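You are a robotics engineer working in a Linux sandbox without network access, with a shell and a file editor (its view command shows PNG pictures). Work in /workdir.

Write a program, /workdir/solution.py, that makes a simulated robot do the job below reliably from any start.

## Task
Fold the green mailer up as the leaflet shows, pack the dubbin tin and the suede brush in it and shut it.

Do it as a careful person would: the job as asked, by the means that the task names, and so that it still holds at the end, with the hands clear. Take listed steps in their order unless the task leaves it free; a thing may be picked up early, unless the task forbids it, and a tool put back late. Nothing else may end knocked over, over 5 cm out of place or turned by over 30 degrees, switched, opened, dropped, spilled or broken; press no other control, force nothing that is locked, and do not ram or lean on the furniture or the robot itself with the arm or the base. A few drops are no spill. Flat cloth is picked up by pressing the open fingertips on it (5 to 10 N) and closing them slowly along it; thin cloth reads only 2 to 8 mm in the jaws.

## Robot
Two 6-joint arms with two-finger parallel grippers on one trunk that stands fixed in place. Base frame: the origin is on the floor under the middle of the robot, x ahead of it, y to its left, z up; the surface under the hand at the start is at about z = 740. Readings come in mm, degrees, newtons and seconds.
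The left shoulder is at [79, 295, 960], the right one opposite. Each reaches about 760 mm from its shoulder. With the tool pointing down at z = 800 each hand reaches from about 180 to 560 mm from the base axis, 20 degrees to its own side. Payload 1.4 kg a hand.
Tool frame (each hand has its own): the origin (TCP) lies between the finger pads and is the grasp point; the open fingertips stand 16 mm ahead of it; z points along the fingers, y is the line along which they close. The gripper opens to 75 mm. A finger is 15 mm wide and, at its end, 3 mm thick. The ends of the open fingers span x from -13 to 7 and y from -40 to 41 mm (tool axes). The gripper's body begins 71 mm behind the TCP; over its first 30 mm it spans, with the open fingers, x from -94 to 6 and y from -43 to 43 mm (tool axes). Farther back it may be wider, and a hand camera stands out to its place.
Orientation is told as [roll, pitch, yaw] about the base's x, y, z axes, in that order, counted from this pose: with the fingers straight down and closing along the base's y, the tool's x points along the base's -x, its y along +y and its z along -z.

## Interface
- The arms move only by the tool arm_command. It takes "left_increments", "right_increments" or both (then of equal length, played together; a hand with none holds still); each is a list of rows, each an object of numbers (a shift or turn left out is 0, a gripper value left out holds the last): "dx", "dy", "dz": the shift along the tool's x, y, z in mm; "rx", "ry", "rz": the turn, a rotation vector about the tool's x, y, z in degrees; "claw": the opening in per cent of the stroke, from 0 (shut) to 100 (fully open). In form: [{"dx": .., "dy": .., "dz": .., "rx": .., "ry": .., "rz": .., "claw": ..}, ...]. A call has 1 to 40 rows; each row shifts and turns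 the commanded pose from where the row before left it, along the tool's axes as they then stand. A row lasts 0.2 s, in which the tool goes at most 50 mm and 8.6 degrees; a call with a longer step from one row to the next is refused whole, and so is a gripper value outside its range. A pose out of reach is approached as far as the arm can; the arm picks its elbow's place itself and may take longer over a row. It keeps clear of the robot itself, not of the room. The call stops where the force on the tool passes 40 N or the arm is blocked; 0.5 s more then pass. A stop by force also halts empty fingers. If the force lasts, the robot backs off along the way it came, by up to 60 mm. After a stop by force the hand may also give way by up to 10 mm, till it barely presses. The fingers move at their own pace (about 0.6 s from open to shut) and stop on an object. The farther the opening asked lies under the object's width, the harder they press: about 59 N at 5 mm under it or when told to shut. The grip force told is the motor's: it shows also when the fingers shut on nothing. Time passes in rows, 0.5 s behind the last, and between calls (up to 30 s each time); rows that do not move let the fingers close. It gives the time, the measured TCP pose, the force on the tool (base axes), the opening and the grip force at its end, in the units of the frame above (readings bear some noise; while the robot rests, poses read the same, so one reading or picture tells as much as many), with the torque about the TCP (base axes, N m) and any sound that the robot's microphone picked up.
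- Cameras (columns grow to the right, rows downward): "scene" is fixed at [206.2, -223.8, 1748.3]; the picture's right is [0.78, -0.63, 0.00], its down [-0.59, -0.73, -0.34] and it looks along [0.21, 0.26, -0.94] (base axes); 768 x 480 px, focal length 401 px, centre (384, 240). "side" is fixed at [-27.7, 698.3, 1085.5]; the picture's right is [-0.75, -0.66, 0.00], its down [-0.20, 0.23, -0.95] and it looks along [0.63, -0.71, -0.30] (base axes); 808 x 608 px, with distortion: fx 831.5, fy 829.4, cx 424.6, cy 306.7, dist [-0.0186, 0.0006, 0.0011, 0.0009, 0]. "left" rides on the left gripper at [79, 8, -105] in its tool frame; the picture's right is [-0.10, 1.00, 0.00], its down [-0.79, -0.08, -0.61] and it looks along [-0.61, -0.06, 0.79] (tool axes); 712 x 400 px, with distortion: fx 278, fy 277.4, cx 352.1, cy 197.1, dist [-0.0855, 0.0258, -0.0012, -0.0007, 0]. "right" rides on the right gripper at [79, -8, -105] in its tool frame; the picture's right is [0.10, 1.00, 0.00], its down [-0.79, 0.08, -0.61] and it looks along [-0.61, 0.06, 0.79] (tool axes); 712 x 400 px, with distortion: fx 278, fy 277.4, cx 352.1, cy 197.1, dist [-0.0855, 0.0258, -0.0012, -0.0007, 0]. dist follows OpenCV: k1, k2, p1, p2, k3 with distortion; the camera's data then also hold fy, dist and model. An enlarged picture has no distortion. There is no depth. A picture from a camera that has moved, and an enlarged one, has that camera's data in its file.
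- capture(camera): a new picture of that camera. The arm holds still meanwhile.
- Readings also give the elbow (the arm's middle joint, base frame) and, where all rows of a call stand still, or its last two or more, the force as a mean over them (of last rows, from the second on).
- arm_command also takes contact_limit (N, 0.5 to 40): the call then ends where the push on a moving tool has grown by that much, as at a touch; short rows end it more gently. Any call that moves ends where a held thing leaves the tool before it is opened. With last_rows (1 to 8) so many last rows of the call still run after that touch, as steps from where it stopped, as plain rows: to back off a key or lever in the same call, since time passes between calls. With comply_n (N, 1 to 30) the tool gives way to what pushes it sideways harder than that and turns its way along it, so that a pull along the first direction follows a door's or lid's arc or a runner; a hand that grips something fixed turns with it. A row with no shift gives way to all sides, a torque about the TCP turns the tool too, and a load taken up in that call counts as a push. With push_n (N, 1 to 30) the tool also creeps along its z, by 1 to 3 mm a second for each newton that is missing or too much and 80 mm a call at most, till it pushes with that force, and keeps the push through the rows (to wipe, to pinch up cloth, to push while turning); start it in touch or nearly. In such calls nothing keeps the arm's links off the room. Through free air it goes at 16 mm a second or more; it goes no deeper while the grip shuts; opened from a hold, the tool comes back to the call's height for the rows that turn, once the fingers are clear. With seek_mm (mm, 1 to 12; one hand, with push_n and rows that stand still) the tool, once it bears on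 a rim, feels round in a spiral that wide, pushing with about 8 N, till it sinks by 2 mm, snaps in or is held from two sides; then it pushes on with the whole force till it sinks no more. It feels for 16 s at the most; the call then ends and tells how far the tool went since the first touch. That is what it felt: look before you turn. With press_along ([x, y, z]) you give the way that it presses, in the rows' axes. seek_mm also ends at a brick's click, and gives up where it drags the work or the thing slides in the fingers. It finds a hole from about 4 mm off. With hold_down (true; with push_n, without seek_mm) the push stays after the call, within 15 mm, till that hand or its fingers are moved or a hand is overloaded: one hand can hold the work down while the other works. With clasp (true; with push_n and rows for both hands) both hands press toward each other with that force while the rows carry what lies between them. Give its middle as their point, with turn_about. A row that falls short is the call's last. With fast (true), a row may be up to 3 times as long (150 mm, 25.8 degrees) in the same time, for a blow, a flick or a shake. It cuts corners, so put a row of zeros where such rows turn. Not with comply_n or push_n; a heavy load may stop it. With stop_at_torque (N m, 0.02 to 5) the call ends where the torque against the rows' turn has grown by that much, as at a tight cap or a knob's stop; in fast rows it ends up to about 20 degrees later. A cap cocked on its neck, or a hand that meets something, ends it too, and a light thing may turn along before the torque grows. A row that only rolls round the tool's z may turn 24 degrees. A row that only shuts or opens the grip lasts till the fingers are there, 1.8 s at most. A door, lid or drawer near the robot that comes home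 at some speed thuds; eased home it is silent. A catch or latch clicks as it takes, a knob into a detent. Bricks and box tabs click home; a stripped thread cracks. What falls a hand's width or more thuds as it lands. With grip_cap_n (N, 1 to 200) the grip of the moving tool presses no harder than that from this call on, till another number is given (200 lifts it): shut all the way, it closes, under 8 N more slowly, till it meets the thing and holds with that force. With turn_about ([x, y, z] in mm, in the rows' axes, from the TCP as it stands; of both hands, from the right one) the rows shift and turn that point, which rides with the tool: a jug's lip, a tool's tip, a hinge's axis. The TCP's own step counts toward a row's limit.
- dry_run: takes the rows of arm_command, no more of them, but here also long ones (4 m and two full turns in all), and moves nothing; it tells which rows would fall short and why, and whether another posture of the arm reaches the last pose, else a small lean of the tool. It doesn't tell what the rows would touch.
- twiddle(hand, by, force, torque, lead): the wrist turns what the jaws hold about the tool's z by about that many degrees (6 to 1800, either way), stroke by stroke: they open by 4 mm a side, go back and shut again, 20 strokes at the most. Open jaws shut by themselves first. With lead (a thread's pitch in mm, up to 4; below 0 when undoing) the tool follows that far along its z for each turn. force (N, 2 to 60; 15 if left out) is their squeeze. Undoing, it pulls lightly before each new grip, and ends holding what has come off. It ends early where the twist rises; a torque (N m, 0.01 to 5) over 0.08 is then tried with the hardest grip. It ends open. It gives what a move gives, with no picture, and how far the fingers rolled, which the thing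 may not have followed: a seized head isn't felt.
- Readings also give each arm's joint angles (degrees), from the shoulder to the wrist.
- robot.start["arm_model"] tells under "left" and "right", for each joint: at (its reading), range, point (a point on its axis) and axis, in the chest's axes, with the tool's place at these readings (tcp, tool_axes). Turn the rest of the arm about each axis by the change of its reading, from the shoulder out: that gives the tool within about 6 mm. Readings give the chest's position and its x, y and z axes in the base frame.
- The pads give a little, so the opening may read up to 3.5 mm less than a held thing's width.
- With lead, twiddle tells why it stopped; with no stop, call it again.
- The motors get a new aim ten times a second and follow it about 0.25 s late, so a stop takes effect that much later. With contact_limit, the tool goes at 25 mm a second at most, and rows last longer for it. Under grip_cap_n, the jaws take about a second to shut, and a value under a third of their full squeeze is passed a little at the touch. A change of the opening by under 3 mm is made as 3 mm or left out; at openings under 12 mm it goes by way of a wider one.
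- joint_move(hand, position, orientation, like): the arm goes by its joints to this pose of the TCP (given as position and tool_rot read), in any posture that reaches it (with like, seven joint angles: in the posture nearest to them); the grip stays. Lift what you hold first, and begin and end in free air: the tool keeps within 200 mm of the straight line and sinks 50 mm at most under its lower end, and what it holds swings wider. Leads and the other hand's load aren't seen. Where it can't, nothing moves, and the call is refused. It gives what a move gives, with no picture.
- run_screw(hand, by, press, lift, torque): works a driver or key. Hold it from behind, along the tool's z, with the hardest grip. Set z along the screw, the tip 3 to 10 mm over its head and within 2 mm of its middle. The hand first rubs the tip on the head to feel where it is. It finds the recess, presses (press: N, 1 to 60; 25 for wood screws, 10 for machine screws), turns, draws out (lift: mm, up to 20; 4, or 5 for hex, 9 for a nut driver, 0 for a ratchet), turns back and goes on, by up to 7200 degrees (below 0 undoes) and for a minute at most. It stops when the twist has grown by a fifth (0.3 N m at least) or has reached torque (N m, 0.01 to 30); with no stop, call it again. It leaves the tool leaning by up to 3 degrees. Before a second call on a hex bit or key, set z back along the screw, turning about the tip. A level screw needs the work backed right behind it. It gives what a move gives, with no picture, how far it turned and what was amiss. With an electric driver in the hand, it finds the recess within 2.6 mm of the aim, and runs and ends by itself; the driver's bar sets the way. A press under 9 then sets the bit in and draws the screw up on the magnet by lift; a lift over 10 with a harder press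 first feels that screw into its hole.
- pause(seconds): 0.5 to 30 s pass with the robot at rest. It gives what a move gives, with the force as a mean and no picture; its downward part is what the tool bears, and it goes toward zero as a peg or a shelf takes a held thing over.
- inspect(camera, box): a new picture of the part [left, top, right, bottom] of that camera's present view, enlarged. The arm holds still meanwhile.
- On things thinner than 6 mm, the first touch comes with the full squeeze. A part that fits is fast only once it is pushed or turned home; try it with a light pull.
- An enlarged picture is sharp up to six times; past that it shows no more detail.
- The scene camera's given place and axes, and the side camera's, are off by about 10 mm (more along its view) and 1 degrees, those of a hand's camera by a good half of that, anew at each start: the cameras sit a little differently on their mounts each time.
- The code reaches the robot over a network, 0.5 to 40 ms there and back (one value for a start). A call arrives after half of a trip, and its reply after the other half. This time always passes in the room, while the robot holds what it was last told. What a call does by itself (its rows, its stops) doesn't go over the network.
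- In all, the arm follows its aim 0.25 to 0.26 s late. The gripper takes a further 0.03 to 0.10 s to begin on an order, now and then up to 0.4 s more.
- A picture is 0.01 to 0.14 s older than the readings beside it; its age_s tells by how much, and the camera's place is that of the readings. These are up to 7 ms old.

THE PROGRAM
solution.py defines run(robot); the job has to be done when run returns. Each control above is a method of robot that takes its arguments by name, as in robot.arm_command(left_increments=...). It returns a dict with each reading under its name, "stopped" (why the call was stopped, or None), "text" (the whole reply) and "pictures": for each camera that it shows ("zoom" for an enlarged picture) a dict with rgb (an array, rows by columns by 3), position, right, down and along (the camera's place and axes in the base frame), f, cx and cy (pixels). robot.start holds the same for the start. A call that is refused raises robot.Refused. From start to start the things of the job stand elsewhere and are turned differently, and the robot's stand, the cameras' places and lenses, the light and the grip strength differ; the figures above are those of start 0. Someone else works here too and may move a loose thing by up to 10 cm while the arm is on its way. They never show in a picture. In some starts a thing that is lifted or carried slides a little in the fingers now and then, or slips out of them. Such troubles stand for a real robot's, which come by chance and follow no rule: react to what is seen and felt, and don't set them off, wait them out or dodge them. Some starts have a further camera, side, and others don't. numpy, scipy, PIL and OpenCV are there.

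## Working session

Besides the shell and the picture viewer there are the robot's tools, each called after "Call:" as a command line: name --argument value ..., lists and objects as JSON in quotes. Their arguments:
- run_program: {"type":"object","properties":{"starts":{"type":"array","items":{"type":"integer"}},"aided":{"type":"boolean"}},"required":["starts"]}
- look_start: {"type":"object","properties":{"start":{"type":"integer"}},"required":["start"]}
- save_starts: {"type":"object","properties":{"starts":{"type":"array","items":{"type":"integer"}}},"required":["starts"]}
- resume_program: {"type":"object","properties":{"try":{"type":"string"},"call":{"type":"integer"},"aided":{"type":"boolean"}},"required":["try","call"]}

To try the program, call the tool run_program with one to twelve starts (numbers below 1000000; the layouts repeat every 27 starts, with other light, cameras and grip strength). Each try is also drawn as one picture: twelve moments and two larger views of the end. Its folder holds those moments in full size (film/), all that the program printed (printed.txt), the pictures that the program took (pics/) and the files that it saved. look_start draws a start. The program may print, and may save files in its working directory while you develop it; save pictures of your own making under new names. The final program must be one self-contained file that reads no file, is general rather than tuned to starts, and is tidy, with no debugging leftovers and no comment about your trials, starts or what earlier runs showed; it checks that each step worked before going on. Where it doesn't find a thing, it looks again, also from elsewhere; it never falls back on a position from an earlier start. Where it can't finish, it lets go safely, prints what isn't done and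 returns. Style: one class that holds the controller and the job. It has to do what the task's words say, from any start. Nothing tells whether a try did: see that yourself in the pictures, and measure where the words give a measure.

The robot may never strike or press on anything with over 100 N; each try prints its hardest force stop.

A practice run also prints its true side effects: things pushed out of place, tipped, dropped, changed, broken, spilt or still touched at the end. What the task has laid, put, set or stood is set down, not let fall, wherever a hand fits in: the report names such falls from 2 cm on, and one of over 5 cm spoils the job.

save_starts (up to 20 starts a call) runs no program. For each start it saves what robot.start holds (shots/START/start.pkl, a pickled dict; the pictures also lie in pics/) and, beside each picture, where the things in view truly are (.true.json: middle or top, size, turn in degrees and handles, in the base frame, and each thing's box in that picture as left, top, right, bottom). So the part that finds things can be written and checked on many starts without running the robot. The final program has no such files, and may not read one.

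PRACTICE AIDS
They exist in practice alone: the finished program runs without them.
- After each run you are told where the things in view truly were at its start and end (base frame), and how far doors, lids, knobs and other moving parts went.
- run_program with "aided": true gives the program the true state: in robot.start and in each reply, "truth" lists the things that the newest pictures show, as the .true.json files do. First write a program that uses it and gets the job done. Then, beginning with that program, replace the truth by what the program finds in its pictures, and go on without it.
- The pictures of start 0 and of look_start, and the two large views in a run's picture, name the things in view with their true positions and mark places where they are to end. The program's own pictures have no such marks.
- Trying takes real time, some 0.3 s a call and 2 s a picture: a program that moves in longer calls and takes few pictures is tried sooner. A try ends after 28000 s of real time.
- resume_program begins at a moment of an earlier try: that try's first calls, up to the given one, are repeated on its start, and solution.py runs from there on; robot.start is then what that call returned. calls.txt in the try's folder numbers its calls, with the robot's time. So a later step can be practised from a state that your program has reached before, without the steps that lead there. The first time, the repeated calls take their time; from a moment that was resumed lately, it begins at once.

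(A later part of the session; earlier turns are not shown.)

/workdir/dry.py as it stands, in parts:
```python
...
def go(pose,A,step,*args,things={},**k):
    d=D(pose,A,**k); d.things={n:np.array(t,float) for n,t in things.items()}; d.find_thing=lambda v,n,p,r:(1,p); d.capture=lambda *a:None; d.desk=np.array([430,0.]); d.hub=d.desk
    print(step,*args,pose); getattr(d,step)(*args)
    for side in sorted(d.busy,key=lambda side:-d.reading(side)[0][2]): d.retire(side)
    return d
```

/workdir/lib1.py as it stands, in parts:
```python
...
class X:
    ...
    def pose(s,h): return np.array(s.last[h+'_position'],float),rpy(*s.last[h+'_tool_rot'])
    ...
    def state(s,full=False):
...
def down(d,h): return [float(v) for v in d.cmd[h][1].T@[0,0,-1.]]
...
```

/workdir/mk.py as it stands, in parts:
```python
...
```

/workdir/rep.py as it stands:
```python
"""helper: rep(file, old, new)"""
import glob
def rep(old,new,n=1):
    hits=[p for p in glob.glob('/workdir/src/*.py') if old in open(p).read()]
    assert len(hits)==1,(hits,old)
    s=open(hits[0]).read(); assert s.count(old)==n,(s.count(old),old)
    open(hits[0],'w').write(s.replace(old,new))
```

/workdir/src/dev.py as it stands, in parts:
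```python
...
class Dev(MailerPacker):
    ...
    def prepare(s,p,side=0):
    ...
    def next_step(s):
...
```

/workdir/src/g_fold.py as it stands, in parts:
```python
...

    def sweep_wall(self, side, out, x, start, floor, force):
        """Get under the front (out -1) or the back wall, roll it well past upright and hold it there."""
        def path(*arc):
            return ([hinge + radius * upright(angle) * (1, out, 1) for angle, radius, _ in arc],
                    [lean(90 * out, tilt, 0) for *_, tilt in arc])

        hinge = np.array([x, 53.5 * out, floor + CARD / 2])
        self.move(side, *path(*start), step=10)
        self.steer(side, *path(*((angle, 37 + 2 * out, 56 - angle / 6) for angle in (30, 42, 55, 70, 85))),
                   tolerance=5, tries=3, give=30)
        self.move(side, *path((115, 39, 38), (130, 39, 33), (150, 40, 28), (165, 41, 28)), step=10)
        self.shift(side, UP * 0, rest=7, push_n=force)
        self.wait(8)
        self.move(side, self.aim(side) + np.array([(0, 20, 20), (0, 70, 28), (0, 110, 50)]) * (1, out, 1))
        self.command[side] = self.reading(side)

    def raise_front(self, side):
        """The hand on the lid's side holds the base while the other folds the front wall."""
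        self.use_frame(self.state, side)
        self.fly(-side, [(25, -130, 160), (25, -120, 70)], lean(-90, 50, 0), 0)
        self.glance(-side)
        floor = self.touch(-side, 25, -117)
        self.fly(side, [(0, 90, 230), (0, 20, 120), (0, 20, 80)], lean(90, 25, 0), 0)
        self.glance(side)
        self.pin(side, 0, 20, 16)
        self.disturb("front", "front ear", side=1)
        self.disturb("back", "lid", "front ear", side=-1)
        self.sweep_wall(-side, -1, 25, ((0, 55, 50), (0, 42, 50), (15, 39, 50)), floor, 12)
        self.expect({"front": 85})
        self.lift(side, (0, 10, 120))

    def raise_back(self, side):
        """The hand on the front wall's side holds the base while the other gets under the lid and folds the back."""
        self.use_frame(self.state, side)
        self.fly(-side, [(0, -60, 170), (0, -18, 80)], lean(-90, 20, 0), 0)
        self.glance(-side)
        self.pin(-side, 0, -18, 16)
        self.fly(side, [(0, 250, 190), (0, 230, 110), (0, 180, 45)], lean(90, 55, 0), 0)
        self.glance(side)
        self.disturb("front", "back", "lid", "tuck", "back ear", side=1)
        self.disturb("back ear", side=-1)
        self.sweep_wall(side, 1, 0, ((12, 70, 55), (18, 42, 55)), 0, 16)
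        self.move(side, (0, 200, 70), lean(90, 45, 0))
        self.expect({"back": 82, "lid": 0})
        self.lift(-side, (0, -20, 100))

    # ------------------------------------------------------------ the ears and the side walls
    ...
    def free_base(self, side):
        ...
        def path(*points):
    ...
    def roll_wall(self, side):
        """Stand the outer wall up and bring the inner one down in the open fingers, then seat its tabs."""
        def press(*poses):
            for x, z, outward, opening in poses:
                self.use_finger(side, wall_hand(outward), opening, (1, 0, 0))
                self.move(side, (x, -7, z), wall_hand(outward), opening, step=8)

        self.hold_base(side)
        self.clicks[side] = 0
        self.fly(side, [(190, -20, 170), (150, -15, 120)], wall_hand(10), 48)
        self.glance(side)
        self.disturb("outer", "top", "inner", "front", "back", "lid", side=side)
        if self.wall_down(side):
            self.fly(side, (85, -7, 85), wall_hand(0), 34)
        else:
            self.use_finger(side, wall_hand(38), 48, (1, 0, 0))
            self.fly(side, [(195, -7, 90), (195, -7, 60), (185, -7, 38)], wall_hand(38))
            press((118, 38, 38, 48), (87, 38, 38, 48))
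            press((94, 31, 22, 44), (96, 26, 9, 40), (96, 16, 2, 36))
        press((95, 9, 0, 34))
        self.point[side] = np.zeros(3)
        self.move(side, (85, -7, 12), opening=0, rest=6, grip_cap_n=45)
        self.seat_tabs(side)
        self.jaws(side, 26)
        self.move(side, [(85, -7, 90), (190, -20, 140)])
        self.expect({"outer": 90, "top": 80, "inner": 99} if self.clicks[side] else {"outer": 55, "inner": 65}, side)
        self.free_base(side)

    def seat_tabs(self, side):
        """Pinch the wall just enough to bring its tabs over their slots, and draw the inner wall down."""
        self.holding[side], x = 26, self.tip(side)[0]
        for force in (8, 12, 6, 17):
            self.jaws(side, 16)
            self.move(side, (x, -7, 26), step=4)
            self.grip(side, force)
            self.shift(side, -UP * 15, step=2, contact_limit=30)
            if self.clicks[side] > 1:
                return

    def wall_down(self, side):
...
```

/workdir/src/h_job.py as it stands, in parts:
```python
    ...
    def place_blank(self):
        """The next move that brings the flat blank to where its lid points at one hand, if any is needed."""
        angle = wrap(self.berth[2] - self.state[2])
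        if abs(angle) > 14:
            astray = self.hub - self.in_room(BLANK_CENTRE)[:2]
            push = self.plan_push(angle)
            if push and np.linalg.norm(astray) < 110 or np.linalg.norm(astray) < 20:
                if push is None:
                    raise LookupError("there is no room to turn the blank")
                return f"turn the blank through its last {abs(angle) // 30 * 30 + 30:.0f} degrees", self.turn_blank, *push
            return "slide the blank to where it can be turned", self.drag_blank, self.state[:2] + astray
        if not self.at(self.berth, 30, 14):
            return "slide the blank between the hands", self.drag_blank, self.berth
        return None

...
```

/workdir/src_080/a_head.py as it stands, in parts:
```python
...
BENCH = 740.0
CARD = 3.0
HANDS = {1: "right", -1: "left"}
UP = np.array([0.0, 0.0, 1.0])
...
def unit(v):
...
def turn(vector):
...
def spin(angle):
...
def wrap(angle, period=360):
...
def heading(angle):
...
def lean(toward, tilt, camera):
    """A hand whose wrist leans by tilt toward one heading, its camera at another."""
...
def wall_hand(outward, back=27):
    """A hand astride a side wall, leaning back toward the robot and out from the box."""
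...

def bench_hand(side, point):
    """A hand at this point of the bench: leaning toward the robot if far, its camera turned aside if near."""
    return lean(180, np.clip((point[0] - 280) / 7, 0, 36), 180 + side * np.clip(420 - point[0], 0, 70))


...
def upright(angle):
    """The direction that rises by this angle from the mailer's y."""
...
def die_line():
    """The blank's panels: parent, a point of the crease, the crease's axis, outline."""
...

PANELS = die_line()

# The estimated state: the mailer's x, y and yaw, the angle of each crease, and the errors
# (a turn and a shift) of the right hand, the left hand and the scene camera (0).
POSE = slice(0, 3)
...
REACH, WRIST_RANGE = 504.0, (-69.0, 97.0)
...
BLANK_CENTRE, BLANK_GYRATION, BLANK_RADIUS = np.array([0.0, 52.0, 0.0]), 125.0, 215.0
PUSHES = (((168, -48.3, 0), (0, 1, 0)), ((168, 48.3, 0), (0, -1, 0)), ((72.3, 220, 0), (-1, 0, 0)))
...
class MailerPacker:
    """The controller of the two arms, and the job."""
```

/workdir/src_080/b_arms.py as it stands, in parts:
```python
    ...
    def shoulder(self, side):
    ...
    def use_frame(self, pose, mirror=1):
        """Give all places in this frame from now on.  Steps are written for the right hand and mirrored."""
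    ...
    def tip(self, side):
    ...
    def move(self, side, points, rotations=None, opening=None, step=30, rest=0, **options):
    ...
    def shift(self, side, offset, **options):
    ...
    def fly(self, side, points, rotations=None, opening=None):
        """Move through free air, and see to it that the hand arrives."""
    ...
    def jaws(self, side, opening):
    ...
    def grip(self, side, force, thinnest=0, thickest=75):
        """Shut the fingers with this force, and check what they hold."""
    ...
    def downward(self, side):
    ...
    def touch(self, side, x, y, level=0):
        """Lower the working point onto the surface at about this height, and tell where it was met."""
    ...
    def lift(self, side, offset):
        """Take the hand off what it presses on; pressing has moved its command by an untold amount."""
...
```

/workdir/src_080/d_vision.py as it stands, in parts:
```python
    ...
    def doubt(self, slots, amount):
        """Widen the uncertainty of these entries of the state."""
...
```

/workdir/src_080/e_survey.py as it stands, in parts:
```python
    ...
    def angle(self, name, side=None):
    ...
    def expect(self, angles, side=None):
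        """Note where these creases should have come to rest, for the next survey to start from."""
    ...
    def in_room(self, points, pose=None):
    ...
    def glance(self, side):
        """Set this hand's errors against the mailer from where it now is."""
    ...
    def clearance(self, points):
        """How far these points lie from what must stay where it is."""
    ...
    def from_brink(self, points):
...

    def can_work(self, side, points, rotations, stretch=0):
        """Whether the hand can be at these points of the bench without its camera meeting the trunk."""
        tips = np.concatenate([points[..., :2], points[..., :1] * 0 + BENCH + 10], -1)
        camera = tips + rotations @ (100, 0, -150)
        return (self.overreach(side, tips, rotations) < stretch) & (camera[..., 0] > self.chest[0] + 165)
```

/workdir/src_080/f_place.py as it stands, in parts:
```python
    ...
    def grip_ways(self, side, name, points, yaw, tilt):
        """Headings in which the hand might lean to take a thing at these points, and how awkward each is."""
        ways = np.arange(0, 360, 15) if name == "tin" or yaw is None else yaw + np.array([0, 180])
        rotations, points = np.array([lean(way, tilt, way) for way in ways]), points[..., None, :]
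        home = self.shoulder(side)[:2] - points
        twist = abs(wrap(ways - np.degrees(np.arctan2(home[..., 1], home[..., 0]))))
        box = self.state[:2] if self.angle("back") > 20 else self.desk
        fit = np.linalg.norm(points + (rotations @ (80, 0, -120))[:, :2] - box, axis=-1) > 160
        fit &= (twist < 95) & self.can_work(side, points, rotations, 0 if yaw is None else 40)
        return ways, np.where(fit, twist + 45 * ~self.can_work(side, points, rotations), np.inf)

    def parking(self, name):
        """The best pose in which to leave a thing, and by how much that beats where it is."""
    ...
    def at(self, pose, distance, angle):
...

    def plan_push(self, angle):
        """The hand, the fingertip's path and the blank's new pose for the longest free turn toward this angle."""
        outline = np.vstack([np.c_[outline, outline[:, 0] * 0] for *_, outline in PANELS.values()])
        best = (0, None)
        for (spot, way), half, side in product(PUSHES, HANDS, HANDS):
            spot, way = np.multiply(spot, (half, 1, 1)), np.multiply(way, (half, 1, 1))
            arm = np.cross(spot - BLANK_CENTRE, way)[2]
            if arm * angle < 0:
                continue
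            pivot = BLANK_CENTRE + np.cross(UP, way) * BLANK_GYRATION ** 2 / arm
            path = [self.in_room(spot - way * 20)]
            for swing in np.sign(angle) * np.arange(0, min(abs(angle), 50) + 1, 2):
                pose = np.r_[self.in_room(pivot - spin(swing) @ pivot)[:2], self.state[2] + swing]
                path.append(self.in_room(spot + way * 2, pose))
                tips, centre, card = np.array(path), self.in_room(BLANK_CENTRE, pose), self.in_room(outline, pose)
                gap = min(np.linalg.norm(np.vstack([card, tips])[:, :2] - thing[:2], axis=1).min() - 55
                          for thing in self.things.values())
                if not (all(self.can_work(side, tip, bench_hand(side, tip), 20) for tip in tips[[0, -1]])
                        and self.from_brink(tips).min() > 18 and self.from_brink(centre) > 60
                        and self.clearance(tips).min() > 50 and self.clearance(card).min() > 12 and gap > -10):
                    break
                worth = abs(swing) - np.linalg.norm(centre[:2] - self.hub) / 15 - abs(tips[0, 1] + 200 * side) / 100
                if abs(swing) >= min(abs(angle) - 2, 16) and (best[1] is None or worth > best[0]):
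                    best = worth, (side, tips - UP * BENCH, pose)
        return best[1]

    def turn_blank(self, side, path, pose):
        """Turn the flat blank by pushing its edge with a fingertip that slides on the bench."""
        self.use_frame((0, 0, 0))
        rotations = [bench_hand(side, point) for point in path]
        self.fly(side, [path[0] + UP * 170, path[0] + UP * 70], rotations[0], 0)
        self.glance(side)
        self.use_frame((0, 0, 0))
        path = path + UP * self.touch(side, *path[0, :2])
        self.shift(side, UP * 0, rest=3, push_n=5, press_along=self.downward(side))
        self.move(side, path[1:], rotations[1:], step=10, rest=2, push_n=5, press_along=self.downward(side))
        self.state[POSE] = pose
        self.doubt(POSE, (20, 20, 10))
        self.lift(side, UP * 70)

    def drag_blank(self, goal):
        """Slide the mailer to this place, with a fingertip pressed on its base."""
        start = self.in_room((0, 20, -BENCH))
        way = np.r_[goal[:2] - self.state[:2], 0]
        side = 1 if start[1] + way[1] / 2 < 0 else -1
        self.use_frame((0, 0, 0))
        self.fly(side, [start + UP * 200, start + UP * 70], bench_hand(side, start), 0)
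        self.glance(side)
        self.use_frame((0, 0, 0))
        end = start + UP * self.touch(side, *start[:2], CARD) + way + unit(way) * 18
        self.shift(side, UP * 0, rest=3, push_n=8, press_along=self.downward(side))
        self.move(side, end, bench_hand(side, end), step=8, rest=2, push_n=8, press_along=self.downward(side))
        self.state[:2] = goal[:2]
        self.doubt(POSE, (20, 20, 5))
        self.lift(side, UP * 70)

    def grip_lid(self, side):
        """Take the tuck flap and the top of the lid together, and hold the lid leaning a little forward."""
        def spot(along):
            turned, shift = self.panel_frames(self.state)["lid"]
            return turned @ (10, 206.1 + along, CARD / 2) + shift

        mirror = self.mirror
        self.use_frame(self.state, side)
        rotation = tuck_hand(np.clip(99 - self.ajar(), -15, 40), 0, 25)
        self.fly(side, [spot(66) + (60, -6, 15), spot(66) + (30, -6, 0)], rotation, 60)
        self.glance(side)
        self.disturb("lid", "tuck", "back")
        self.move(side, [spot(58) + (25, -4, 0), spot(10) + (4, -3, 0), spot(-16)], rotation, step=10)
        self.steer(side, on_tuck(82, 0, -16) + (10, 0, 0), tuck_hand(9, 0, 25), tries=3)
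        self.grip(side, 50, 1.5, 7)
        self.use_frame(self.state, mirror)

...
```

```bash
cd /workdir
python3 - <<'E'
from rep import rep
rep('''        self.seat_tabs(side)
        self.jaws(side, 26)
        self.move(side, [(85, -7, 90), (190, -20, 140)])
        self.expect({"outer": 90, "top": 80, "inner": 99} if self.clicks[side] else {"outer": 55, "inner": 65}, side)
        self.free_base(side)

    def seat_tabs(self, side):
        """Pinch the wall just enough to bring its tabs over their slots, and draw the inner wall down."""
        self.holding[side], x = 26, self.tip(side)[0]
        for force in (8, 12, 6, 17):
            self.jaws(side, 16)
            self.move(side, (x, -7, 26), step=4)
            self.grip(side, force)
            self.shift(side, -UP * 15, step=2, contact_limit=30)
            if self.clicks[side] > 1:
                return
''','''        standing = self.seat_tabs(side)
        self.move(side, [(85, -7, 90), (190, -20, 140)])
        self.expect({"outer": 90, "top": 79, "inner": 100} if standing else {"outer": 52, "top": 48, "inner": 68}, side)
        self.free_base(side)

    def seat_tabs(self, side):
        """Draw the tabs into their slots in a light pinch and press them home.  Tells whether the wall stands."""
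        self.holding[side], x = 26, self.tip(side)[0]
        for pinch, push in ((8, 6), (15, 16)):
            self.jaws(side, 16)
            self.move(side, (x, -7, 26), step=5)
            self.grip(side, pinch)
            self.shift(side, -UP * 15, step=2, contact_limit=30)
            self.jaws(side, 22)
            self.move(side, (x, -7, 70), step=10)
            if self.clicks[side] > 1:
                break
            self.jaws(side, 0)
            self.fly(side, (x - 0.5, -7, 64))
            met = self.move(side, (x - 0.5, -7, 40), step=3, contact_limit=push)
            self.move(side, (x, -7, 70), step=10)
            if self.clicks[side] > 1 or not met:
                return met or self.clicks[side] > 1
        return True
''')
# back wall
rep('''        self.move(side, *path((115, 39, 38), (130, 39, 33), (150, 40, 28), (165, 41, 28)), step=10)
        self.shift(side, UP * 0, rest=7, push_n=force)
''','''        self.move(side, *path((115, 39, 38), (130, 39, 33), (150, 40, 28), (160, 41, 28)), step=10)

    def set_wall(self, side, out):
        """Keep the overfolded wall pressed down until its crease has taken a set, and let it rise."""
        self.shift(side, UP * 0, rest=7, push_n=12)
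''')
rep('''    def sweep_wall(self, side, out, x, start, floor, force):
        """Get under the front (out -1) or the back wall, roll it well past upright and hold it there."""''',
'''    def sweep_wall(self, side, out, x, start, floor):
        """Get under the front (out -1) or the back wall, and roll it well past upright."""''')
rep('''(15, 39, 50)), floor, 12)
''','''(15, 39, 50)), floor)
        self.set_wall(-side, -1)
''')
rep('''        self.sweep_wall(side, 1, 0, ((12, 70, 55), (18, 42, 55)), 0, 16)
        self.move(side, (0, 200, 70), lean(90, 45, 0))
        self.expect({"back": 82, "lid": 0})
        self.lift(-side, (0, -20, 100))
''','''        self.sweep_wall(side, 1, 0, ((12, 70, 55), (18, 42, 55)), 0)
        self.lift(-side, (0, -25, 58))
        self.move(-side, (0, -180, 120), lean(-90, 30, 0), step=20)
        self.set_wall(side, 1)
        self.move(side, (0, 200, 70), lean(90, 45, 0))
        self.expect({"back": 86, "lid": 0})
''')
# pushes
rep('''def bench_hand(side, point):
    """A hand at this point of the bench: leaning toward the robot if far, its camera turned aside if near."""
    return lean(180, np.clip((point[0] - 280) / 7, 0, 36), 180 + side * np.clip(420 - point[0], 0, 70))
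''','''def bench_hand(point, camera):
    """A hand at this point of the bench, leaning toward its camera the more the farther out it is."""
    return lean(camera, np.clip((point[0] - 280) / 7, 0, 36), camera)
''')
rep('''        """The hand, the fingertip's path and the blank's new pose for the longest free turn toward this angle."""''',
'''        """The hand, its turn, its path and the blank's new pose for the longest free turn toward this angle."""''')
rep('''                if not (all(self.can_work(side, tip, bench_hand(side, tip), 20) for tip in tips[[0, -1]])
                        and self.from_brink(tips).min() > 18 and self.from_brink(centre) > 60
''','''                rotation = self.pushing_hand(side, tips, [spin(yaw) @ way for yaw in (self.state[2], pose[2])])
                if not (rotation is not None and self.from_brink(tips).min() > 18 and self.from_brink(centre) > 60
''')
rep('''best = worth, (side, tips - UP * BENCH, pose)
        return best[1]

    def turn_blank(self, side, path, pose):''','''best = worth, (side, rotation, tips - UP * BENCH, pose)
        return best[1]

    def pushing_hand(self, side, path, ways=()):
        """A turn of the hand that can follow the path.  Pushing away from its camera, it would ride over an edge."""
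        for camera in 180 + side * np.array([0, 20, -20, 40, -40, 60, -60, 80, -80, 100]):
            rotation = bench_hand(path.mean(0), camera)
            if all(heading(camera) @ way > 0.05 for way in ways) and self.can_work(side, path, rotation, 10).all():
                return rotation
        return None

    def turn_blank(self, side, rotation, path, pose):''')
rep('''        rotations = [bench_hand(side, point) for point in path]
        self.fly(side, [path[0] + UP * 170, path[0] + UP * 70], rotations[0], 0)
''','''        self.fly(side, [path[0] + UP * 170, path[0] + UP * 70], rotation, 0)
''')
rep('''        self.shift(side, UP * 0, rest=3, push_n=5, press_along=self.downward(side))
        self.move(side, path[1:], rotations[1:], step=10, rest=2, push_n=5, press_along=self.downward(side))
''','''        path[-1] += 12 * unit(path[-1] - path[-2])
        self.move(side, path[1:], step=10, rest=2, push_n=3, press_along=self.downward(side))
''')
rep('''        self.fly(side, [start + UP * 200, start + UP * 70], bench_hand(side, start), 0)
''','''        camera = 180 + side * np.clip(420 - min(start[0], start[0] + way[0]), 0, 70)
        self.fly(side, [start + UP * 200, start + UP * 70], bench_hand(start, camera), 0)
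''')
rep('''self.move(side, end, bench_hand(side, end), step=8''','''self.move(side, end, bench_hand(end, camera), step=8''')
E
sed -n 1,40p t6.py; ls runs/080_start3
```

```text
import model as M, dry, numpy as np, itertools
S=dry.S
Mi=np.diag([-1,1,1.]); My=np.diag([1,-1,1.])
poses=((430,40,-95),(465,-30,-85))
W=[]
for pose in poses:
    w=[]
    for p,R,op in(((54,-36,21),S.lean(-15,58,-105),0),((55,35,21),S.lean(-32,58,-122),0),((85,0,10),S.wall_hand(0),34),((99,0,70),S.wall_hand(-4),5),((85,0,60),S.wall_hand(0),30),((55,-52,30),S.lean(-60,45,-120),0)):
        R=S.spin(pose[2])@R; w.append(M.arm_parts('right',S.spin(pose[2])@p+[*pose[:2],740]-R@S.TIP,R,op)[0])
    W.append(w)
def ev(v,vb=0):
    x,y,az,t,cam=v; w=[]; lr=[]
    for pose,ws in zip(poses,W):
        R=S.spin(pose[2])@Mi@S.lean(az,t,cam)@My; tip=S.spin(pose[2])@Mi@[x,y,3]+[*pose[:2],740]
        a,q,e=M.arm_parts('left',tip-R@S.TIP,R,0); a.pop('upper')
        for A in(dict(F=88,B=89,lid=3,tuck=-3,lfe=92,lbe=92,LO=90,LT=80,LI=99),dict(F=88,B=80,lid=0,tuck=-5,lfe=-10,lbe=-10)):
            mp=M.mailer_parts(A,np.array([*pose[:2],740.]),S.spin(pose[2])); mp={k:mp[k] for k in('F','B','lid','tuck','lfe','lbe','lw','LO','LI','LT')}; w+=M.nearest(a,mp,25)[:1]
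        for b in ws: lr+=M.nearest(a,b,45)[:1]
    w=min(w+[(25,)]); lr=min(lr+[(45,)])
    if vb: print(np.round(v),w,lr)
    return min(w[0],(lr[0]-18)*.8)-t/20
rng=np.random.default_rng(0)
for v in([30,-4,-30,31,0],[32,10,-40,36,-20],[30,0,-45,33,-45]):
    v=np.array(v,float); b=ev(v,1)
    for i in range(70):
        u=v+rng.normal(size=5)*[4,5,6,3,10]*(1 if i<40 else .5); e=ev(u)
        if e>=b: b,v=e,u
    ev(v,1)
calls.txt
f1.pkl
f10.pkl
f11.pkl
f12.pkl
f13.pkl
f14.pkl
f15.pkl
f16.pkl
f17.pkl
f18.pkl
f19.pkl
f2.pkl
f20.pkl
f21.pkl
f22.pkl
f23.pkl
f24.pkl
f25.pkl
f26.pkl
f27.pkl
f28.pkl
f29.pkl
f3.pkl
f30.pkl
f4.pkl
f5.pkl
f6.pkl
f7.pkl
f8.pkl
f9.pkl
film
film.png
log.txt
o1.jpg
o10.jpg
o11.jpg
o12.jpg
o13.jpg
o14.jpg
o15.jpg
o16.jpg
o17.jpg
o18.jpg
o19.jpg
o2.jpg
o20.jpg
o21.jpg
o22.jpg
o23.jpg
o24.jpg
o25.jpg
o26.jpg
o27.jpg
o28.jpg
o29.jpg
o3.jpg
o30.jpg
o4.jpg
o5.jpg
o6.jpg
o7.jpg
o8.jpg
o9.jpg
pics
printed.txt
room.png
s0.pkl
s1.pkl
s10.pkl
s2.pkl
s3.pkl
s4.pkl
s5.pkl
s6.pkl
s7.pkl
s8.pkl
s9.pkl
solution.py
```

```bash
cd /workdir && python3 - <<'E'
from rep import rep
rep('''    def overreach(self, side, tips, rotations):
        """How far these poses of the fingertips in the room lie beyond the elbow's or the wrist's range."""
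''','''    def posture(self, side, tips, rotations):
        """The span from shoulder to wrist and the wrist's bend, for these poses of the fingertips in the room."""
''')
rep('''        bend = np.degrees(np.arctan2(up, out) - droop - pitch)
        return np.maximum(span - REACH, 2 * np.maximum(bend - WRIST_RANGE[1], WRIST_RANGE[0] - bend))
''','''        return span, np.degrees(np.arctan2(up, out) - droop - pitch)

    def overreach(self, side, tips, rotations):
        """How far these poses lie beyond the elbow's or the wrist's range."""
        span, bend = self.posture(side, tips, rotations)
        return np.max([span - REACH[1], REACH[0] - span, 2 * (bend - WRIST_RANGE[1]), 2 * (WRIST_RANGE[0] - bend)], 0)
''')
rep('''REACH, WRIST_RANGE = 504.0, (-69.0, 97.0)''','''REACH, WRIST_RANGE = (142.0, 504.0), (-69.0, 97.0)''')
rep('''        """Whether the hand can be at these points of the bench without its camera meeting the trunk."""''','''        """Whether the hand can be at these points of the bench without meeting the shoulder or the trunk."""''')
rep('''        camera = tips + rotations @ (100, 0, -150)
        return (self.overreach(side, tips, rotations) < stretch) & (camera[..., 0] > self.chest[0] + 165)
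''','''        clear = (tips + rotations @ (100, 0, -150))[..., 0] > self.chest[0] + 170
        clear &= self.posture(side, tips, rotations)[0] > REACH[0] + 23
        return clear & (self.overreach(side, tips, rotations) < stretch)
''')
rep('''        places = {1: (x, max(0, right + 405), 180), -1: (x, min(0, self.end - 280), 0)}
''','''        x = max(x, min(410, back - 200))
        places = {1: (x, max(0, right + 405), 180), -1: (x, min(0, self.end - 280), 0)}
''')
rep('''            rotation = turn([front + back + lid + tuck - 90, 0, 0]) @ turn([0, 25, 0]) @ lean(0, 0, 0)
''','''            rotation = turn([front + back + lid + tuck - 90, 0, 0]) @ turn([0, skew, 0]) @ lean(0, 0, 0)
''')
rep('''        front, back, lid = map(self.angle, ("front", "back", "lid"))
        y, tilt = (-72, 12) if front < 6 else (0, 28)
''','''        front, back, lid = map(self.angle, ("front", "back", "lid"))
        skew = np.clip((self.in_room((20 * side, 290, 0))[0] - 270) / 4, 0, 25)
        y, tilt = (-72, 12) if front < 6 else (0, 28)
''')
E
cat > st.py <<'E'
"""st.load(run,k) -> packer (current src) with the state saved before step k"""
import pickle,glob,numpy as np,dry
S=dry.S; np.set_printoptions(precision=0,suppress=True,linewidth=200)
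def load(run,k):
    t,D=pickle.load(open(f'runs/{run}/s{k}.pkl','rb')); s=S.MailerPacker(dry.Rb); p=D.pop('scene'); p['rgb']=np.zeros(p.pop('shape'),np.uint8); s.__dict__.update(D); s.room=s.room.astype(np.float32); s.scene=s.prepare(p); return s
def plan(s):
    o=[]
    for i in range(14):
        try: st=s.next_step()
        except LookupError as e: o.append('!!'+str(e)); break
        s.tries[st[0]]+=1; n=st[1].__name__
        if n=='park': p=s.parking(st[2])[0]; o.append(f'{st[2]}{s.things[st[2]]}>{p}'); s.things[st[2]]=p
        elif n=='turn_blank':
            side,R,path,pose=st[2:]; s.state[:3]=pose; o.append(f"T{S.HANDS[side][0]}c{np.degrees(np.arctan2(R[1,0],R[0,0]))%360:.0f}{path[0,:2]}{path[-1,:2]}={pose}")
        elif n=='drag_blank': s.state[:2]=st[2][:2]; o.append(f'D{s.state[:2]}')
        else: break
    return ' '.join(o).replace('.','')
if __name__=='__main__':
    import sys
    for r in sorted(glob.glob('runs/'+sys.argv[1]+'*')):
        s=load(r[5:],0); print(r[5:],s.state[:3],s.berth,plan(s))
E
python3 st.py 080; cat > t8.py <<'E'
from dry import go
go((355,0,168),dict(lid=18),'break_creases',1)
go((385,0,180),dict(lid=18),'break_creases',1)
go((360,0,12),dict(lid=18),'break_creases',-1)
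go((360,0,-12),dict(lid=18),'break_creases',-1)
go((420,0,0),dict(F=86,B=31,lid=30,tuck=-5),'raise_back',-1)
go((360,0,10),dict(F=86,B=31,lid=30,tuck=-5),'raise_back',-1)
E
python3 t8.py | cut -c1-170
```

```text
080_start0 [ 420.   89. -167.] [420.  89. 180.] brush[ 562 -121   65]>[ 628 -152  195] Tlc180[648 126][502 -77]=[ 383  121 -167] D[420  89]
080_start11 [420.  33. 181.] [420.  33. 180.] brush[ 396 -190   74]>[ 364 -328  180] Tlc180[523 226][315 125]=[455  21 159] D[439  82] Tlc140[571 -42][594  77]=[426 121 181] D[420  33]
080_start14 [449.  -7. 147.] [420   0 180] tin[499  83   0]>[596 184 165] brush[ 586 -408   85]>[ 604 -448  165] D[449  -7] !!there is no room to turn the blank
080_start17 [396.  21. -84.] [448.   0.   0.] brush[ 736 -155  153]>[ 676 -176  195] D[396  21] !!there is no room to turn the blank
080_start18 [353.   0. 177.] [353.   0. 180.] tin[355 301   0]>[356 328 180] brush[ 347 -265  162]>[ 276 -352  105] D[353   0]
080_start19 [420.   0. -13.] [420   0   0] tin[549 175   0]>[596 200 165] Tlc180[454 100][302 -86]=[ 455 -169  -13] brush[ 550 -359   45]>[ 556 -392  165] D[420   0]
080_start3 [420.   0.  -1.] [420   0   0] tin[564 213   0]>[588 232 180] brush[ 509 -293   36]>[ 524 -320  180] Tlc180[425 158][317 103]=[387 -57 -51] Tlc180[616  11][429 177]=[356 -41  -1] D[420   0]
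080_start4 [420.  85. 171.] [420.  85. 180.] D[420  85]
080_start6 [420.   0.   0.] [420   0   0] tin[581 160   0]>[604 184 165] brush[ 308 -273   99]>[ 292 -296  240] Tlc260[420 128][216   1]=[ 334 -127  -32] brush[ 292 -296  240]>[ 276 -360  105] Trc140[ 441 -274][ 544 -132]=[376 -86   0] D[420   0]
080_start7 [420.   0.   5.] [420   0   0] tin[555 266   0]>[636 336 180] brush[ 493 -254   16]>[ 508 -320  180] D[462 -42] Trc240[504 135][627 -72]=[ 463 -132    5] brush[ 508 -320  180]>[ 540 -360  180] D[420   0]
break_creases 1 (355, 0, 168)
break_creases 1 (385, 0, 180)
break_creases -1 (360, 0, 12)
break_creases -1 (360, 0, -12)
raise_back -1 (420, 0, 0)
 4 l sweep_wall body/rw:2@0,93,14 body/lid:7@0,93,14
 5 l sweep_wall.steer body/lid:0@0,87,21 body/rw:0@0,87,21 motor/lid:7@0,87,21
 6 l sweep_wall.steer body/lid:0@0,82,28 body/rw:0@0,82,28 motor/lid:0@0,82,28 motor/tuck:0@0,82,28 plug/lid:2@0,82,28 plug/rw:3@0,82,28 plug/tuck:4@0,82,28
 7 l sweep_wall.steer body/lid:0@0,76,33 body/rw:0@0,76,33 motor/tuck:0@0,76,33 plug/lid:0@0,76,33 plug/rw:0@0,76,33 motor/lid:1@0,76,33 plug/tuck:1@0,76,33 motor/rw:5@0,
 8 l sweep_wall.steer body/lid:0@0,71,36 body/rw:0@0,71,36 motor/tuck:0@0,71,36 plug/lid:0@0,71,36 plug/rw:0@0,71,36 motor/lid:0@0,67,38 plug/tuck:1@0,71,36 cam/tuck:0@0,
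 9 l sweep_wall.steer body/lid:0@0,62,39 body/rw:0@0,62,39 cam/tuck:0@0,62,39 motor/lid:0@0,62,39 motor/tuck:0@0,62,39 plug/lid:0@0,62,39 plug/rw:0@0,62,39 plug/tuck:0@0,
 10 l sweep_wall body/lid:0@0,50,39 body/rw:0@0,50,39 cam/lid:0@0,50,39 cam/tuck:0@0,50,39 motor/lid:0@0,50,39 motor/tuck:0@0,50,39 plug/lid:0@0,50,39 plug/tuck:0@0,50,39
 11 r lift LR(body,body):22@0,-18,15
 14 l set_wall body/rw:0@0,60,40 body/lid:0@0,85,44 motor/tuck:0@0,85,44 plug/tuck:0@0,85,44 cam/tuck:1@0,85,44 body/tuck:0@0,105,55
 15 l  body/tuck:1@0,150,67
raise_back -1 (360, 0, 10)
 4 l sweep_wall body/rw:2@0,93,14 body/lid:7@0,93,14
 5 l sweep_wall.steer body/lid:0@0,87,21 body/rw:0@0,87,21 motor/lid:7@0,87,21
 6 l sweep_wall.steer body/lid:0@0,82,28 body/rw:0@0,82,28 motor/lid:0@0,82,28 motor/tuck:0@0,82,28 plug/lid:2@0,82,28 plug/rw:3@0,82,28 plug/tuck:4@0,82,28
 7 l sweep_wall.steer body/lid:0@0,76,33 body/rw:0@0,76,33 motor/tuck:0@0,76,33 plug/lid:0@0,76,33 plug/rw:0@0,76,33 motor/lid:1@0,76,33 plug/tuck:1@0,76,33 wy/tuck:4@0,7
 8 l sweep_wall.steer body/lid:0@0,71,36 body/rw:0@0,71,36 motor/tuck:0@0,71,36 plug/lid:0@0,71,36 plug/rw:0@0,71,36 motor/lid:0@0,67,38 plug/tuck:1@0,71,36 cam/tuck:0@0,
 9 l sweep_wall.steer body/lid:0@0,62,39 body/rw:0@0,62,39 cam/tuck:0@0,62,39 motor/lid:0@0,62,39 motor/tuck:0@0,62,39 plug/lid:0@0,62,39 plug/rw:0@0,62,39 plug/tuck:0@0,
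 10 l sweep_wall body/lid:0@0,50,39 body/rw:0@0,50,39 cam/lid:0@0,50,39 cam/tuck:0@0,50,39 motor/lid:0@0,50,39 motor/tuck:0@0,50,39 plug/lid:0@0,50,39 plug/tuck:0@0,50,39
 11 r lift LR(body,body):22@0,-18,15
 14 l set_wall body/rw:0@0,60,40 body/lid:0@0,85,44 motor/tuck:0@0,85,44 plug/tuck:0@0,85,44 cam/tuck:1@0,85,44 body/tuck:0@0,105,55
 15 l  body/tuck:1@0,150,67
```

```bash
cd /workdir && for s in 4 7 18 19 14; do grep -A14 "^#.*slide the blank" runs/080_start$s/log.txt | grep -E '^#|^  \[[0-9]*\] [lr]  \(' | grep -B1 -A2 --no-group-separator -E 'slide' | grep -vE 'lift the|turn the|set the' | sed 's/-> slide.*//; s/ o0//' | cut -c1-90; done | head -50
```

```text
#0 t23.2 [M=490,136,170] 
  [33] l  (481 113 3) e(1 0 3) F(-4 1 16) |   
  [37] l  (428 56 1) e(-26 -1 4) F(3 2 9) | M=457,101,171  
#1 t43.9 [M=457,101,171] 
  [56] l  (449 79 2) e(0 0 2) F(-2 0 10) |   
  [58] l  (421 56 2) e(-21 3 2) F(3 1 12) | M=440,90,171  
#2 t66.6 [M=534,79,55] 
  [77] l  (512 92 5) e(0 0 1) F(-6 1 12) |   
  [82] l  (459 -41 7) e(-21 -5 0) F(2 2 8) | M=496,-25,52  
#8 t196.6 [M=503,-30,6] 
  [207] l  (499 -9 3) e(0 0 3) F(-6 4 12) | M=505,-31,6  
  [211] l  (437 7 3) e(-36 19 4) F(4 -2 10) | M=456,-14,3  
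#9 t218.7 [M=454,-14,3] 
  [229] l  (451 8 3) e(0 -1 2) F(-5 1 11) |   
  [231] l  (427 13 3) e(-25 13 2) F(4 -3 7) | M=438,-7,2  
#2 t73.6 [M=408,117,176] 
  [84] l  (402 98 2) e(1 0 2) F(-3 0 13) |   
  [89] l  (355 -17 -1) e(-10 -19 4) F(0 5 11) | M=381,21,169  
#3 t96.5 [M=381,21,169] 
  [110] r  (374 2 0) e(0 0 2) F(-3 -2 11) |   
  [112] r  (353 -17 0) e(-18 -14 1) F(3 5 7) | M=367,5,171  
#5 t146.2 [M=476,-157,-13] 
  [156] r  (475 -137 3) e(0 1 1) F(-6 -2 12) |   
  [162] r  (436 28 2) e(-17 8 2) F(0 -4 9) | M=448,-39,-19  
#8 t216.2 [M=455,-76,-4] 
  [229] r  (457 -53 2) e(0 1 2) F(-3 -2 10) |   
  [233] r  (431 29 2) e(-17 8 2) F(0 -5 9) | M=439,-15,-5  
#2 t73.9 [M=458,-176,146] 
  [84] r  (442 -194 3) e(0 0 1) F(-2 0 10) |   
  [89] r  (450 -14 3) e(-13 8 0) F(-1 -5 9) | M=471,-32,151  
#5 t138.6 [M=482,20,169] 
  [149] r  (474 -5 2) e(0 1 2) F(-3 -3 10) |   
  [152] r  (428 -8 1) e(-29 -16 2) F(2 0 9) | M=445,14,170  
```

```bash
cd /workdir && python3 - <<'E'
from rep import rep
import re
s=open('src/f_place.py').read()
a=s.index('    def plan_push'); b=s.index('    def grip_lid')
s=s[:a]+'''    def has_room(self, pose, tips=()):
        """Whether the flat blank can lie in this pose, and a fingertip be at these points."""
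        card = self.in_room(OUTLINE, pose)
        points = np.vstack([card, *tips])[:, :2]
        return (self.from_brink(self.in_room(BLANK_CENTRE, pose)) > 60 and self.clearance(card).min() > 12
                and all(np.linalg.norm(points - thing[:2], axis=1).min() > 45 for thing in self.things.values())
                and all(self.from_brink(tip) > 18 and self.clearance(tip[None]) > 50 for tip in tips))

    def pushing_hand(self, side, path, ways):
        """A turn of the hand that can follow the path.  Pushing away from its camera, it would ride over an edge."""
        for camera in 180 + side * np.array([0, 20, -20, 40, -40, 60, -60, 80, -80, 100]):
            rotation = bench_hand(path.mean(0), camera)
            if (ways @ heading(camera) > 0.05).all() and self.can_work(side, path, rotation, 10).all():
                return rotation
        return None

    def plan_push(self, start, angle):
        """The best push that turns the blank from this pose toward this angle: its worth, and how to make it."""
        best = -np.inf, None
        for (spot, way), half, side in product(PUSHES, HANDS, HANDS):
            spot, way = np.multiply(spot, (half, 1, 1)), np.multiply(way, (half, 1, 1))
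            arm = np.cross(spot - BLANK_CENTRE, way)[2]
            if arm * angle < 0:
                continue
            pivot = BLANK_CENTRE + np.cross(UP, way) * BLANK_GYRATION ** 2 / arm
            path = self.in_room([spot - way * 20], start)
            for swing in np.sign(angle) * np.arange(0, min(abs(angle), 50) + 2, 4):
                pose = np.r_[self.in_room(pivot - spin(swing) @ pivot, start)[:2], start[2] + swing]
                path = np.vstack([path, self.in_room(spot, pose)])
                rotation = self.pushing_hand(side, path, np.array([spin(start[2]) @ way, spin(pose[2]) @ way]))
                if rotation is None or not self.has_room(pose, path[[0, -1]]):
                    break
                astray = np.linalg.norm(self.in_room(BLANK_CENTRE, pose)[:2] - self.hub)
                worth = abs(swing) - astray / 15 - abs(path[0, 1] + 200 * side) / 100
                if abs(swing) >= min(abs(angle) - 6, 16) and worth > best[0]:
                    best = worth, (side, rotation, path - UP * BENCH, pose)
        return best

    def slide(self, side, path, force, pose):
        """Take the fingertip along the path while it presses down, make up for its lag, and lift it."""
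        options = {"step": 9, "rest": 2, "push_n": force}
        self.move(side, path, press_along=self.downward(side), **options)
        self.shift(side, (path[-1] - self.tip(side)) * (1, 1, 0), press_along=self.downward(side), **options)
        self.state[POSE] = pose
        self.doubt(POSE, (20, 20, 10))
        self.lift(side, UP * 70)

    def turn_blank(self, side, rotation, path, pose):
        """Turn the flat blank by pushing its edge with a fingertip that slides on the bench."""
        self.use_frame((0, 0, 0))
        self.fly(side, [path[0] + UP * 170, path[0] + UP * 70], rotation, 0)
        self.glance(side)
        self.use_frame((0, 0, 0))
        self.slide(side, path[1:] + UP * self.touch(side, *path[0, :2]), 3, pose)

    def drag_blank(self, goal):
        """Slide the mailer to this place, with a fingertip pressed on its base; it slips by about a sixth."""
        start = self.in_room((0, 20, -BENCH))
        way = np.r_[goal[:2] - self.state[:2], 0]
        side = 1 if start[1] + way[1] / 2 < 0 else -1
        camera = 180 + side * np.clip(420 - min(start[0], start[0] + way[0]), 0, 70)
        self.use_frame((0, 0, 0))
        self.fly(side, [start + UP * 200, start + UP * 70], bench_hand(start + way / 2, camera), 0)
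        self.glance(side)
        self.use_frame((0, 0, 0))
        end = start + UP * self.touch(side, *start[:2], CARD) + 1.17 * way + 5 * unit(way)
        self.shift(side, UP * 0, rest=3, push_n=8, press_along=self.downward(side))
        self.slide(side, [end], 8, (*goal[:2], self.state[2]))

'''+s[b:]
open('src/f_place.py','w').write(s)
rep('''PANELS = die_line()
''','''PANELS = die_line()
OUTLINE = np.vstack([np.c_[outline, outline[:, 0] * 0] for *_, outline in PANELS.values()])
''')
s=open('src/h_job.py').read()
a=s.index('        if abs(angle) > 14:'); b=s.index('        if not self.at(self.berth, 30, 14):')
s=s[:a]+'''        if abs(angle) > 14:
            astray = self.hub - self.in_room(BLANK_CENTRE)[:2]
            if np.linalg.norm(astray) < 140 and (push := self.plan_push(self.state[POSE], angle)[1]):
                return f"turn the blank through its last {angle // 30 * 30:.0f} degrees", self.turn_blank, *push
            poses = [self.state[POSE] + (*(astray + shift), 0) for shift in product(range(-75, 76, 25), repeat=2)]
            worth = np.reshape([self.plan_push(pose, angle)[0] for pose in poses], (7, 7)).clip(-20)
            best = cv2.blur(worth, (3, 3)).ravel() + worth.ravel()
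            if worth.flat[best.argmax()] == -20:
                raise LookupError("there is no room to turn the blank")
            return "slide the blank to where it can be turned", self.drag_blank, poses[best.argmax()]
'''+s[b:]
s=s.replace('''f"turn the blank through its last {angle // 30 * 30:.0f} degrees"''','''f"turn the blank by up to {abs(angle) // 30 * 30 + 30:.0f} degrees"''')
open('src/h_job.py','w').write(s)
rep('''        clear &= self.posture(side, tips, rotations)[0] > REACH[0] + 23
''','''        clear &= (self.posture(side, tips, rotations)[0] > REACH[0] + 23) & (self.twist(side, tips, rotations) < 95)
''')
rep('''    def can_work(self''','''    def twist(self, side, points, rotations):
        """How far the hand's camera is turned from facing the shoulder."""
        home, camera = self.shoulder(side)[:2] - points[..., :2], rotations[..., 0]
        return abs(wrap(np.degrees(np.arctan2(home[..., 1], home[..., 0]) - np.arctan2(camera[..., 1], camera[..., 0]))))

    def can_work(self''')
rep('''        home = self.shoulder(side)[:2] - points
        twist = abs(wrap(ways - np.degrees(np.arctan2(home[..., 1], home[..., 0]))))
''','')
rep('''        fit &= (twist < 95) & self.can_work(side, points, rotations, 0 if yaw is None else 40)
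        return ways, np.where(fit, twist + 45 * ~self.can_work(side, points, rotations), np.inf)
''','''        fit &= self.can_work(side, points, rotations, 0 if yaw is None else 40)
        strain = self.twist(side, points, rotations) + 45 * ~self.can_work(side, points, rotations)
        return ways, np.where(fit, strain, np.inf)
''')
E
time python3 st.py 080
```

```text
080_start0 [ 402.   97. -181.] [420.  89. 180.] brush[ 562 -121   65]>[ 628 -152  195] Tlc180[648 126][512 -72]=[ 384  121 -165] Tlc200[528 231][571 143]=[ 402   97 -181]
080_start11 [420.  33. 179.] [420.  33. 180.] brush[ 396 -190   74]>[ 364 -328  180] Tlc180[523 226][316 127]=[455  21 159] D[414  57] Tlc140[546 -67][569  41]=[402  93 179] D[420  33]
080_start14 [412. -24. 179.] [420   0 180] tin[499  83   0]>[596 184 165] brush[ 586 -408   85]>[ 604 -448  165] D[424 -82] Trc140[ 526 -231][578 -77]=[412 -24 179]
080_start17 [448.   0. -12.] [448.   0.   0.] brush[ 736 -155  153]>[ 676 -176  195] Tlc180[512 291][374 244]=[428  78 -56] Tlc180[662 125][581 252]=[414  91 -28] tin[424 370   0]>[524 392 195] Tlc180[598 242][519 295]=[403  95 -12] D[448   0]
080_start18 [353.   0. 177.] [353.   0. 180.] tin[355 301   0]>[356 328 180] brush[ 347 -265  162]>[ 276 -352  105] D[353   0]
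080_start19 [420.   0.   1.] [420   0   0] tin[549 175   0]>[596 200 165] Tlc180[454 100][304 -75]=[ 454 -166  -15] brush[ 550 -359   45]>[ 548 -392  165] Trc160[ 598 -276][ 640 -188]=[ 471 -142    1] D[420   0]
080_start3 [420.   0.  -5.] [420   0   0] tin[564 213   0]>[588 232 180] brush[ 509 -293   36]>[ 524 -320  180] Tlc180[425 158][325 110]=[388 -53 -53] Tlc180[620   6][450 176]=[359 -37  -5] D[420   0]
080_start4 [420.  85. 171.] [420.  85. 180.] D[420  85]
080_start6 [420.   0.  -6.] [420   0   0] tin[581 160   0]>[604 184 165] brush[ 308 -273   99]>[ 292 -296  240] Tlc140[420 128][270  65]=[341 -94 -50] brush[ 292 -296  240]>[ 268 -328  105] Trc120[ 397 -267][ 570 -117]=[408 -51  -6] D[420   0]
080_start7 [420.   0.  -1.] [420   0   0] tin[555 266   0]>[636 336 180] brush[ 493 -254   16]>[ 508 -320  180] Trc180[488 -96][325   7]=[469 107  19] D[412 -61] Trc220[549  57][568 -51]=[399 -96  -1] D[420   0]
real	0m29.278s
user	0m27.344s
sys	0m1.718s
```

```bash
cd /workdir && python3 mk.py dev '' 080_start19 25 3
```

```text
080_start19 ['610', '611']
```

Call:
resume_program --try "080_start19" --call 611 --aided true

```text
start 19: the program ran to its end; ended at 1252 s after 97 calls; force stops 0; side effects: none; picture: runs/086_start19/film.png
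truly, at the start (base frame, mm): green mailer middle [471.0, -83.0, 741.0], turned -62.0 degrees; dubbin tin middle [547.0, 172.0, 750.0], turned 180.0 degrees; green mailer inside top [474.0, -81.0, 743.0], turned -62.0 degrees; suede brush middle [557.0, -362.0, 752.0], turned 46.0 degrees; scrap tray middle [410.0, -565.0, 752.0], turned -90.0 degrees; green mailer right front ear middle [453.0, -214.0, 741.0], turned to -0.0 degrees (shut 90.0, open 0.0)
truly, at the end (base frame, mm): green mailer middle [438.0, 1.0, 741.0], turned 0.0 degrees; dubbin tin middle [407.0, -8.0, 753.0], turned -91.0 degrees; green mailer inside top [438.0, 5.0, 743.0], turned 0.0 degrees; suede brush middle [469.0, -3.0, 755.0], turned 88.0 degrees; scrap tray middle [410.0, -565.0, 752.0], turned -90.0 degrees; boot stud middle [458.0, -700.0, 870.0], turned -90.0 degrees; worn stud middle [502.0, -700.0, 866.0], turned -90.0 degrees; green mailer tuck flap middle [439.0, 52.0, 915.0], turned to 0.8 degrees (shut 90.0, open 0.0); green mailer left lid wing middle [365.0, 36.0, 843.0], turned to 102.5 degrees (shut 90.0, open 0.0); green mailer lid middle [438.0, 53.0, 842.0], turned to -0.3 degrees (shut 90.0, open 0.0); green mailer front wall middle [439.0, -52.0, 766.0], turned to 89.5 degrees (shut 90.0, open 0.0); green mailer left front ear middle [353.0, -29.0, 765.0], turned to 89.5 degrees (shut 90.0, open 0.0); green mailer back wall middle [438.0, 54.0, 766.0], turned to 91.2 degrees (shut 90.0, open 0.0); green mailer left back ear middle [353.0, 31.0, 764.0], turned to 89.5 degrees (shut 90.0, open 0.0); green mailer right lid wing middle [512.0, 36.0, 843.0], turned to 102.4 degrees (shut 90.0, open 0.0); green mailer left wall top middle [353.0, 1.0, 791.0], turned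 to 81.2 degrees (shut 90.0, open 0.0)
truly, parts that move: green mailer right front ear turns from 90 (shut) to 0 (open) degrees: -0 at the start, -32.2 to 163.1 on the way, 89.5 at the end; green mailer right inner wall turns from 90 (shut) to 0 (open) degrees: 0 at the start, 0 to 111 on the way, 99.7 at the end; green mailer front wall turns from 90 (shut) to 0 (open) degrees: 0 at the start, 0 to 147.6 on the way, 89.5 at the end; green mailer right wall top turns from 90 (shut) to 0 (open) degrees: 0 at the start, 0 to 90.6 on the way, 79.3 at the end; green mailer right outer wall turns from 90 (shut) to 0 (open) degrees: -0 at the start, -0 to 91.3 on the way, 89.5 at the end; green mailer right back ear turns from 90 (shut) to 0 (open) degrees: 0 at the start, -12.3 to 140.5 on the way, 89.5 at the end; green mailer left front ear turns from 90 (shut) to 0 (open) degrees: -0 at the start, -32.2 to 162 on the way, 89.5 at the end; green mailer left inner wall turns from 90 (shut) to 0 (open) degrees: 0 at the start, 0 to 106.8 on the way, 97.8 at the end
```

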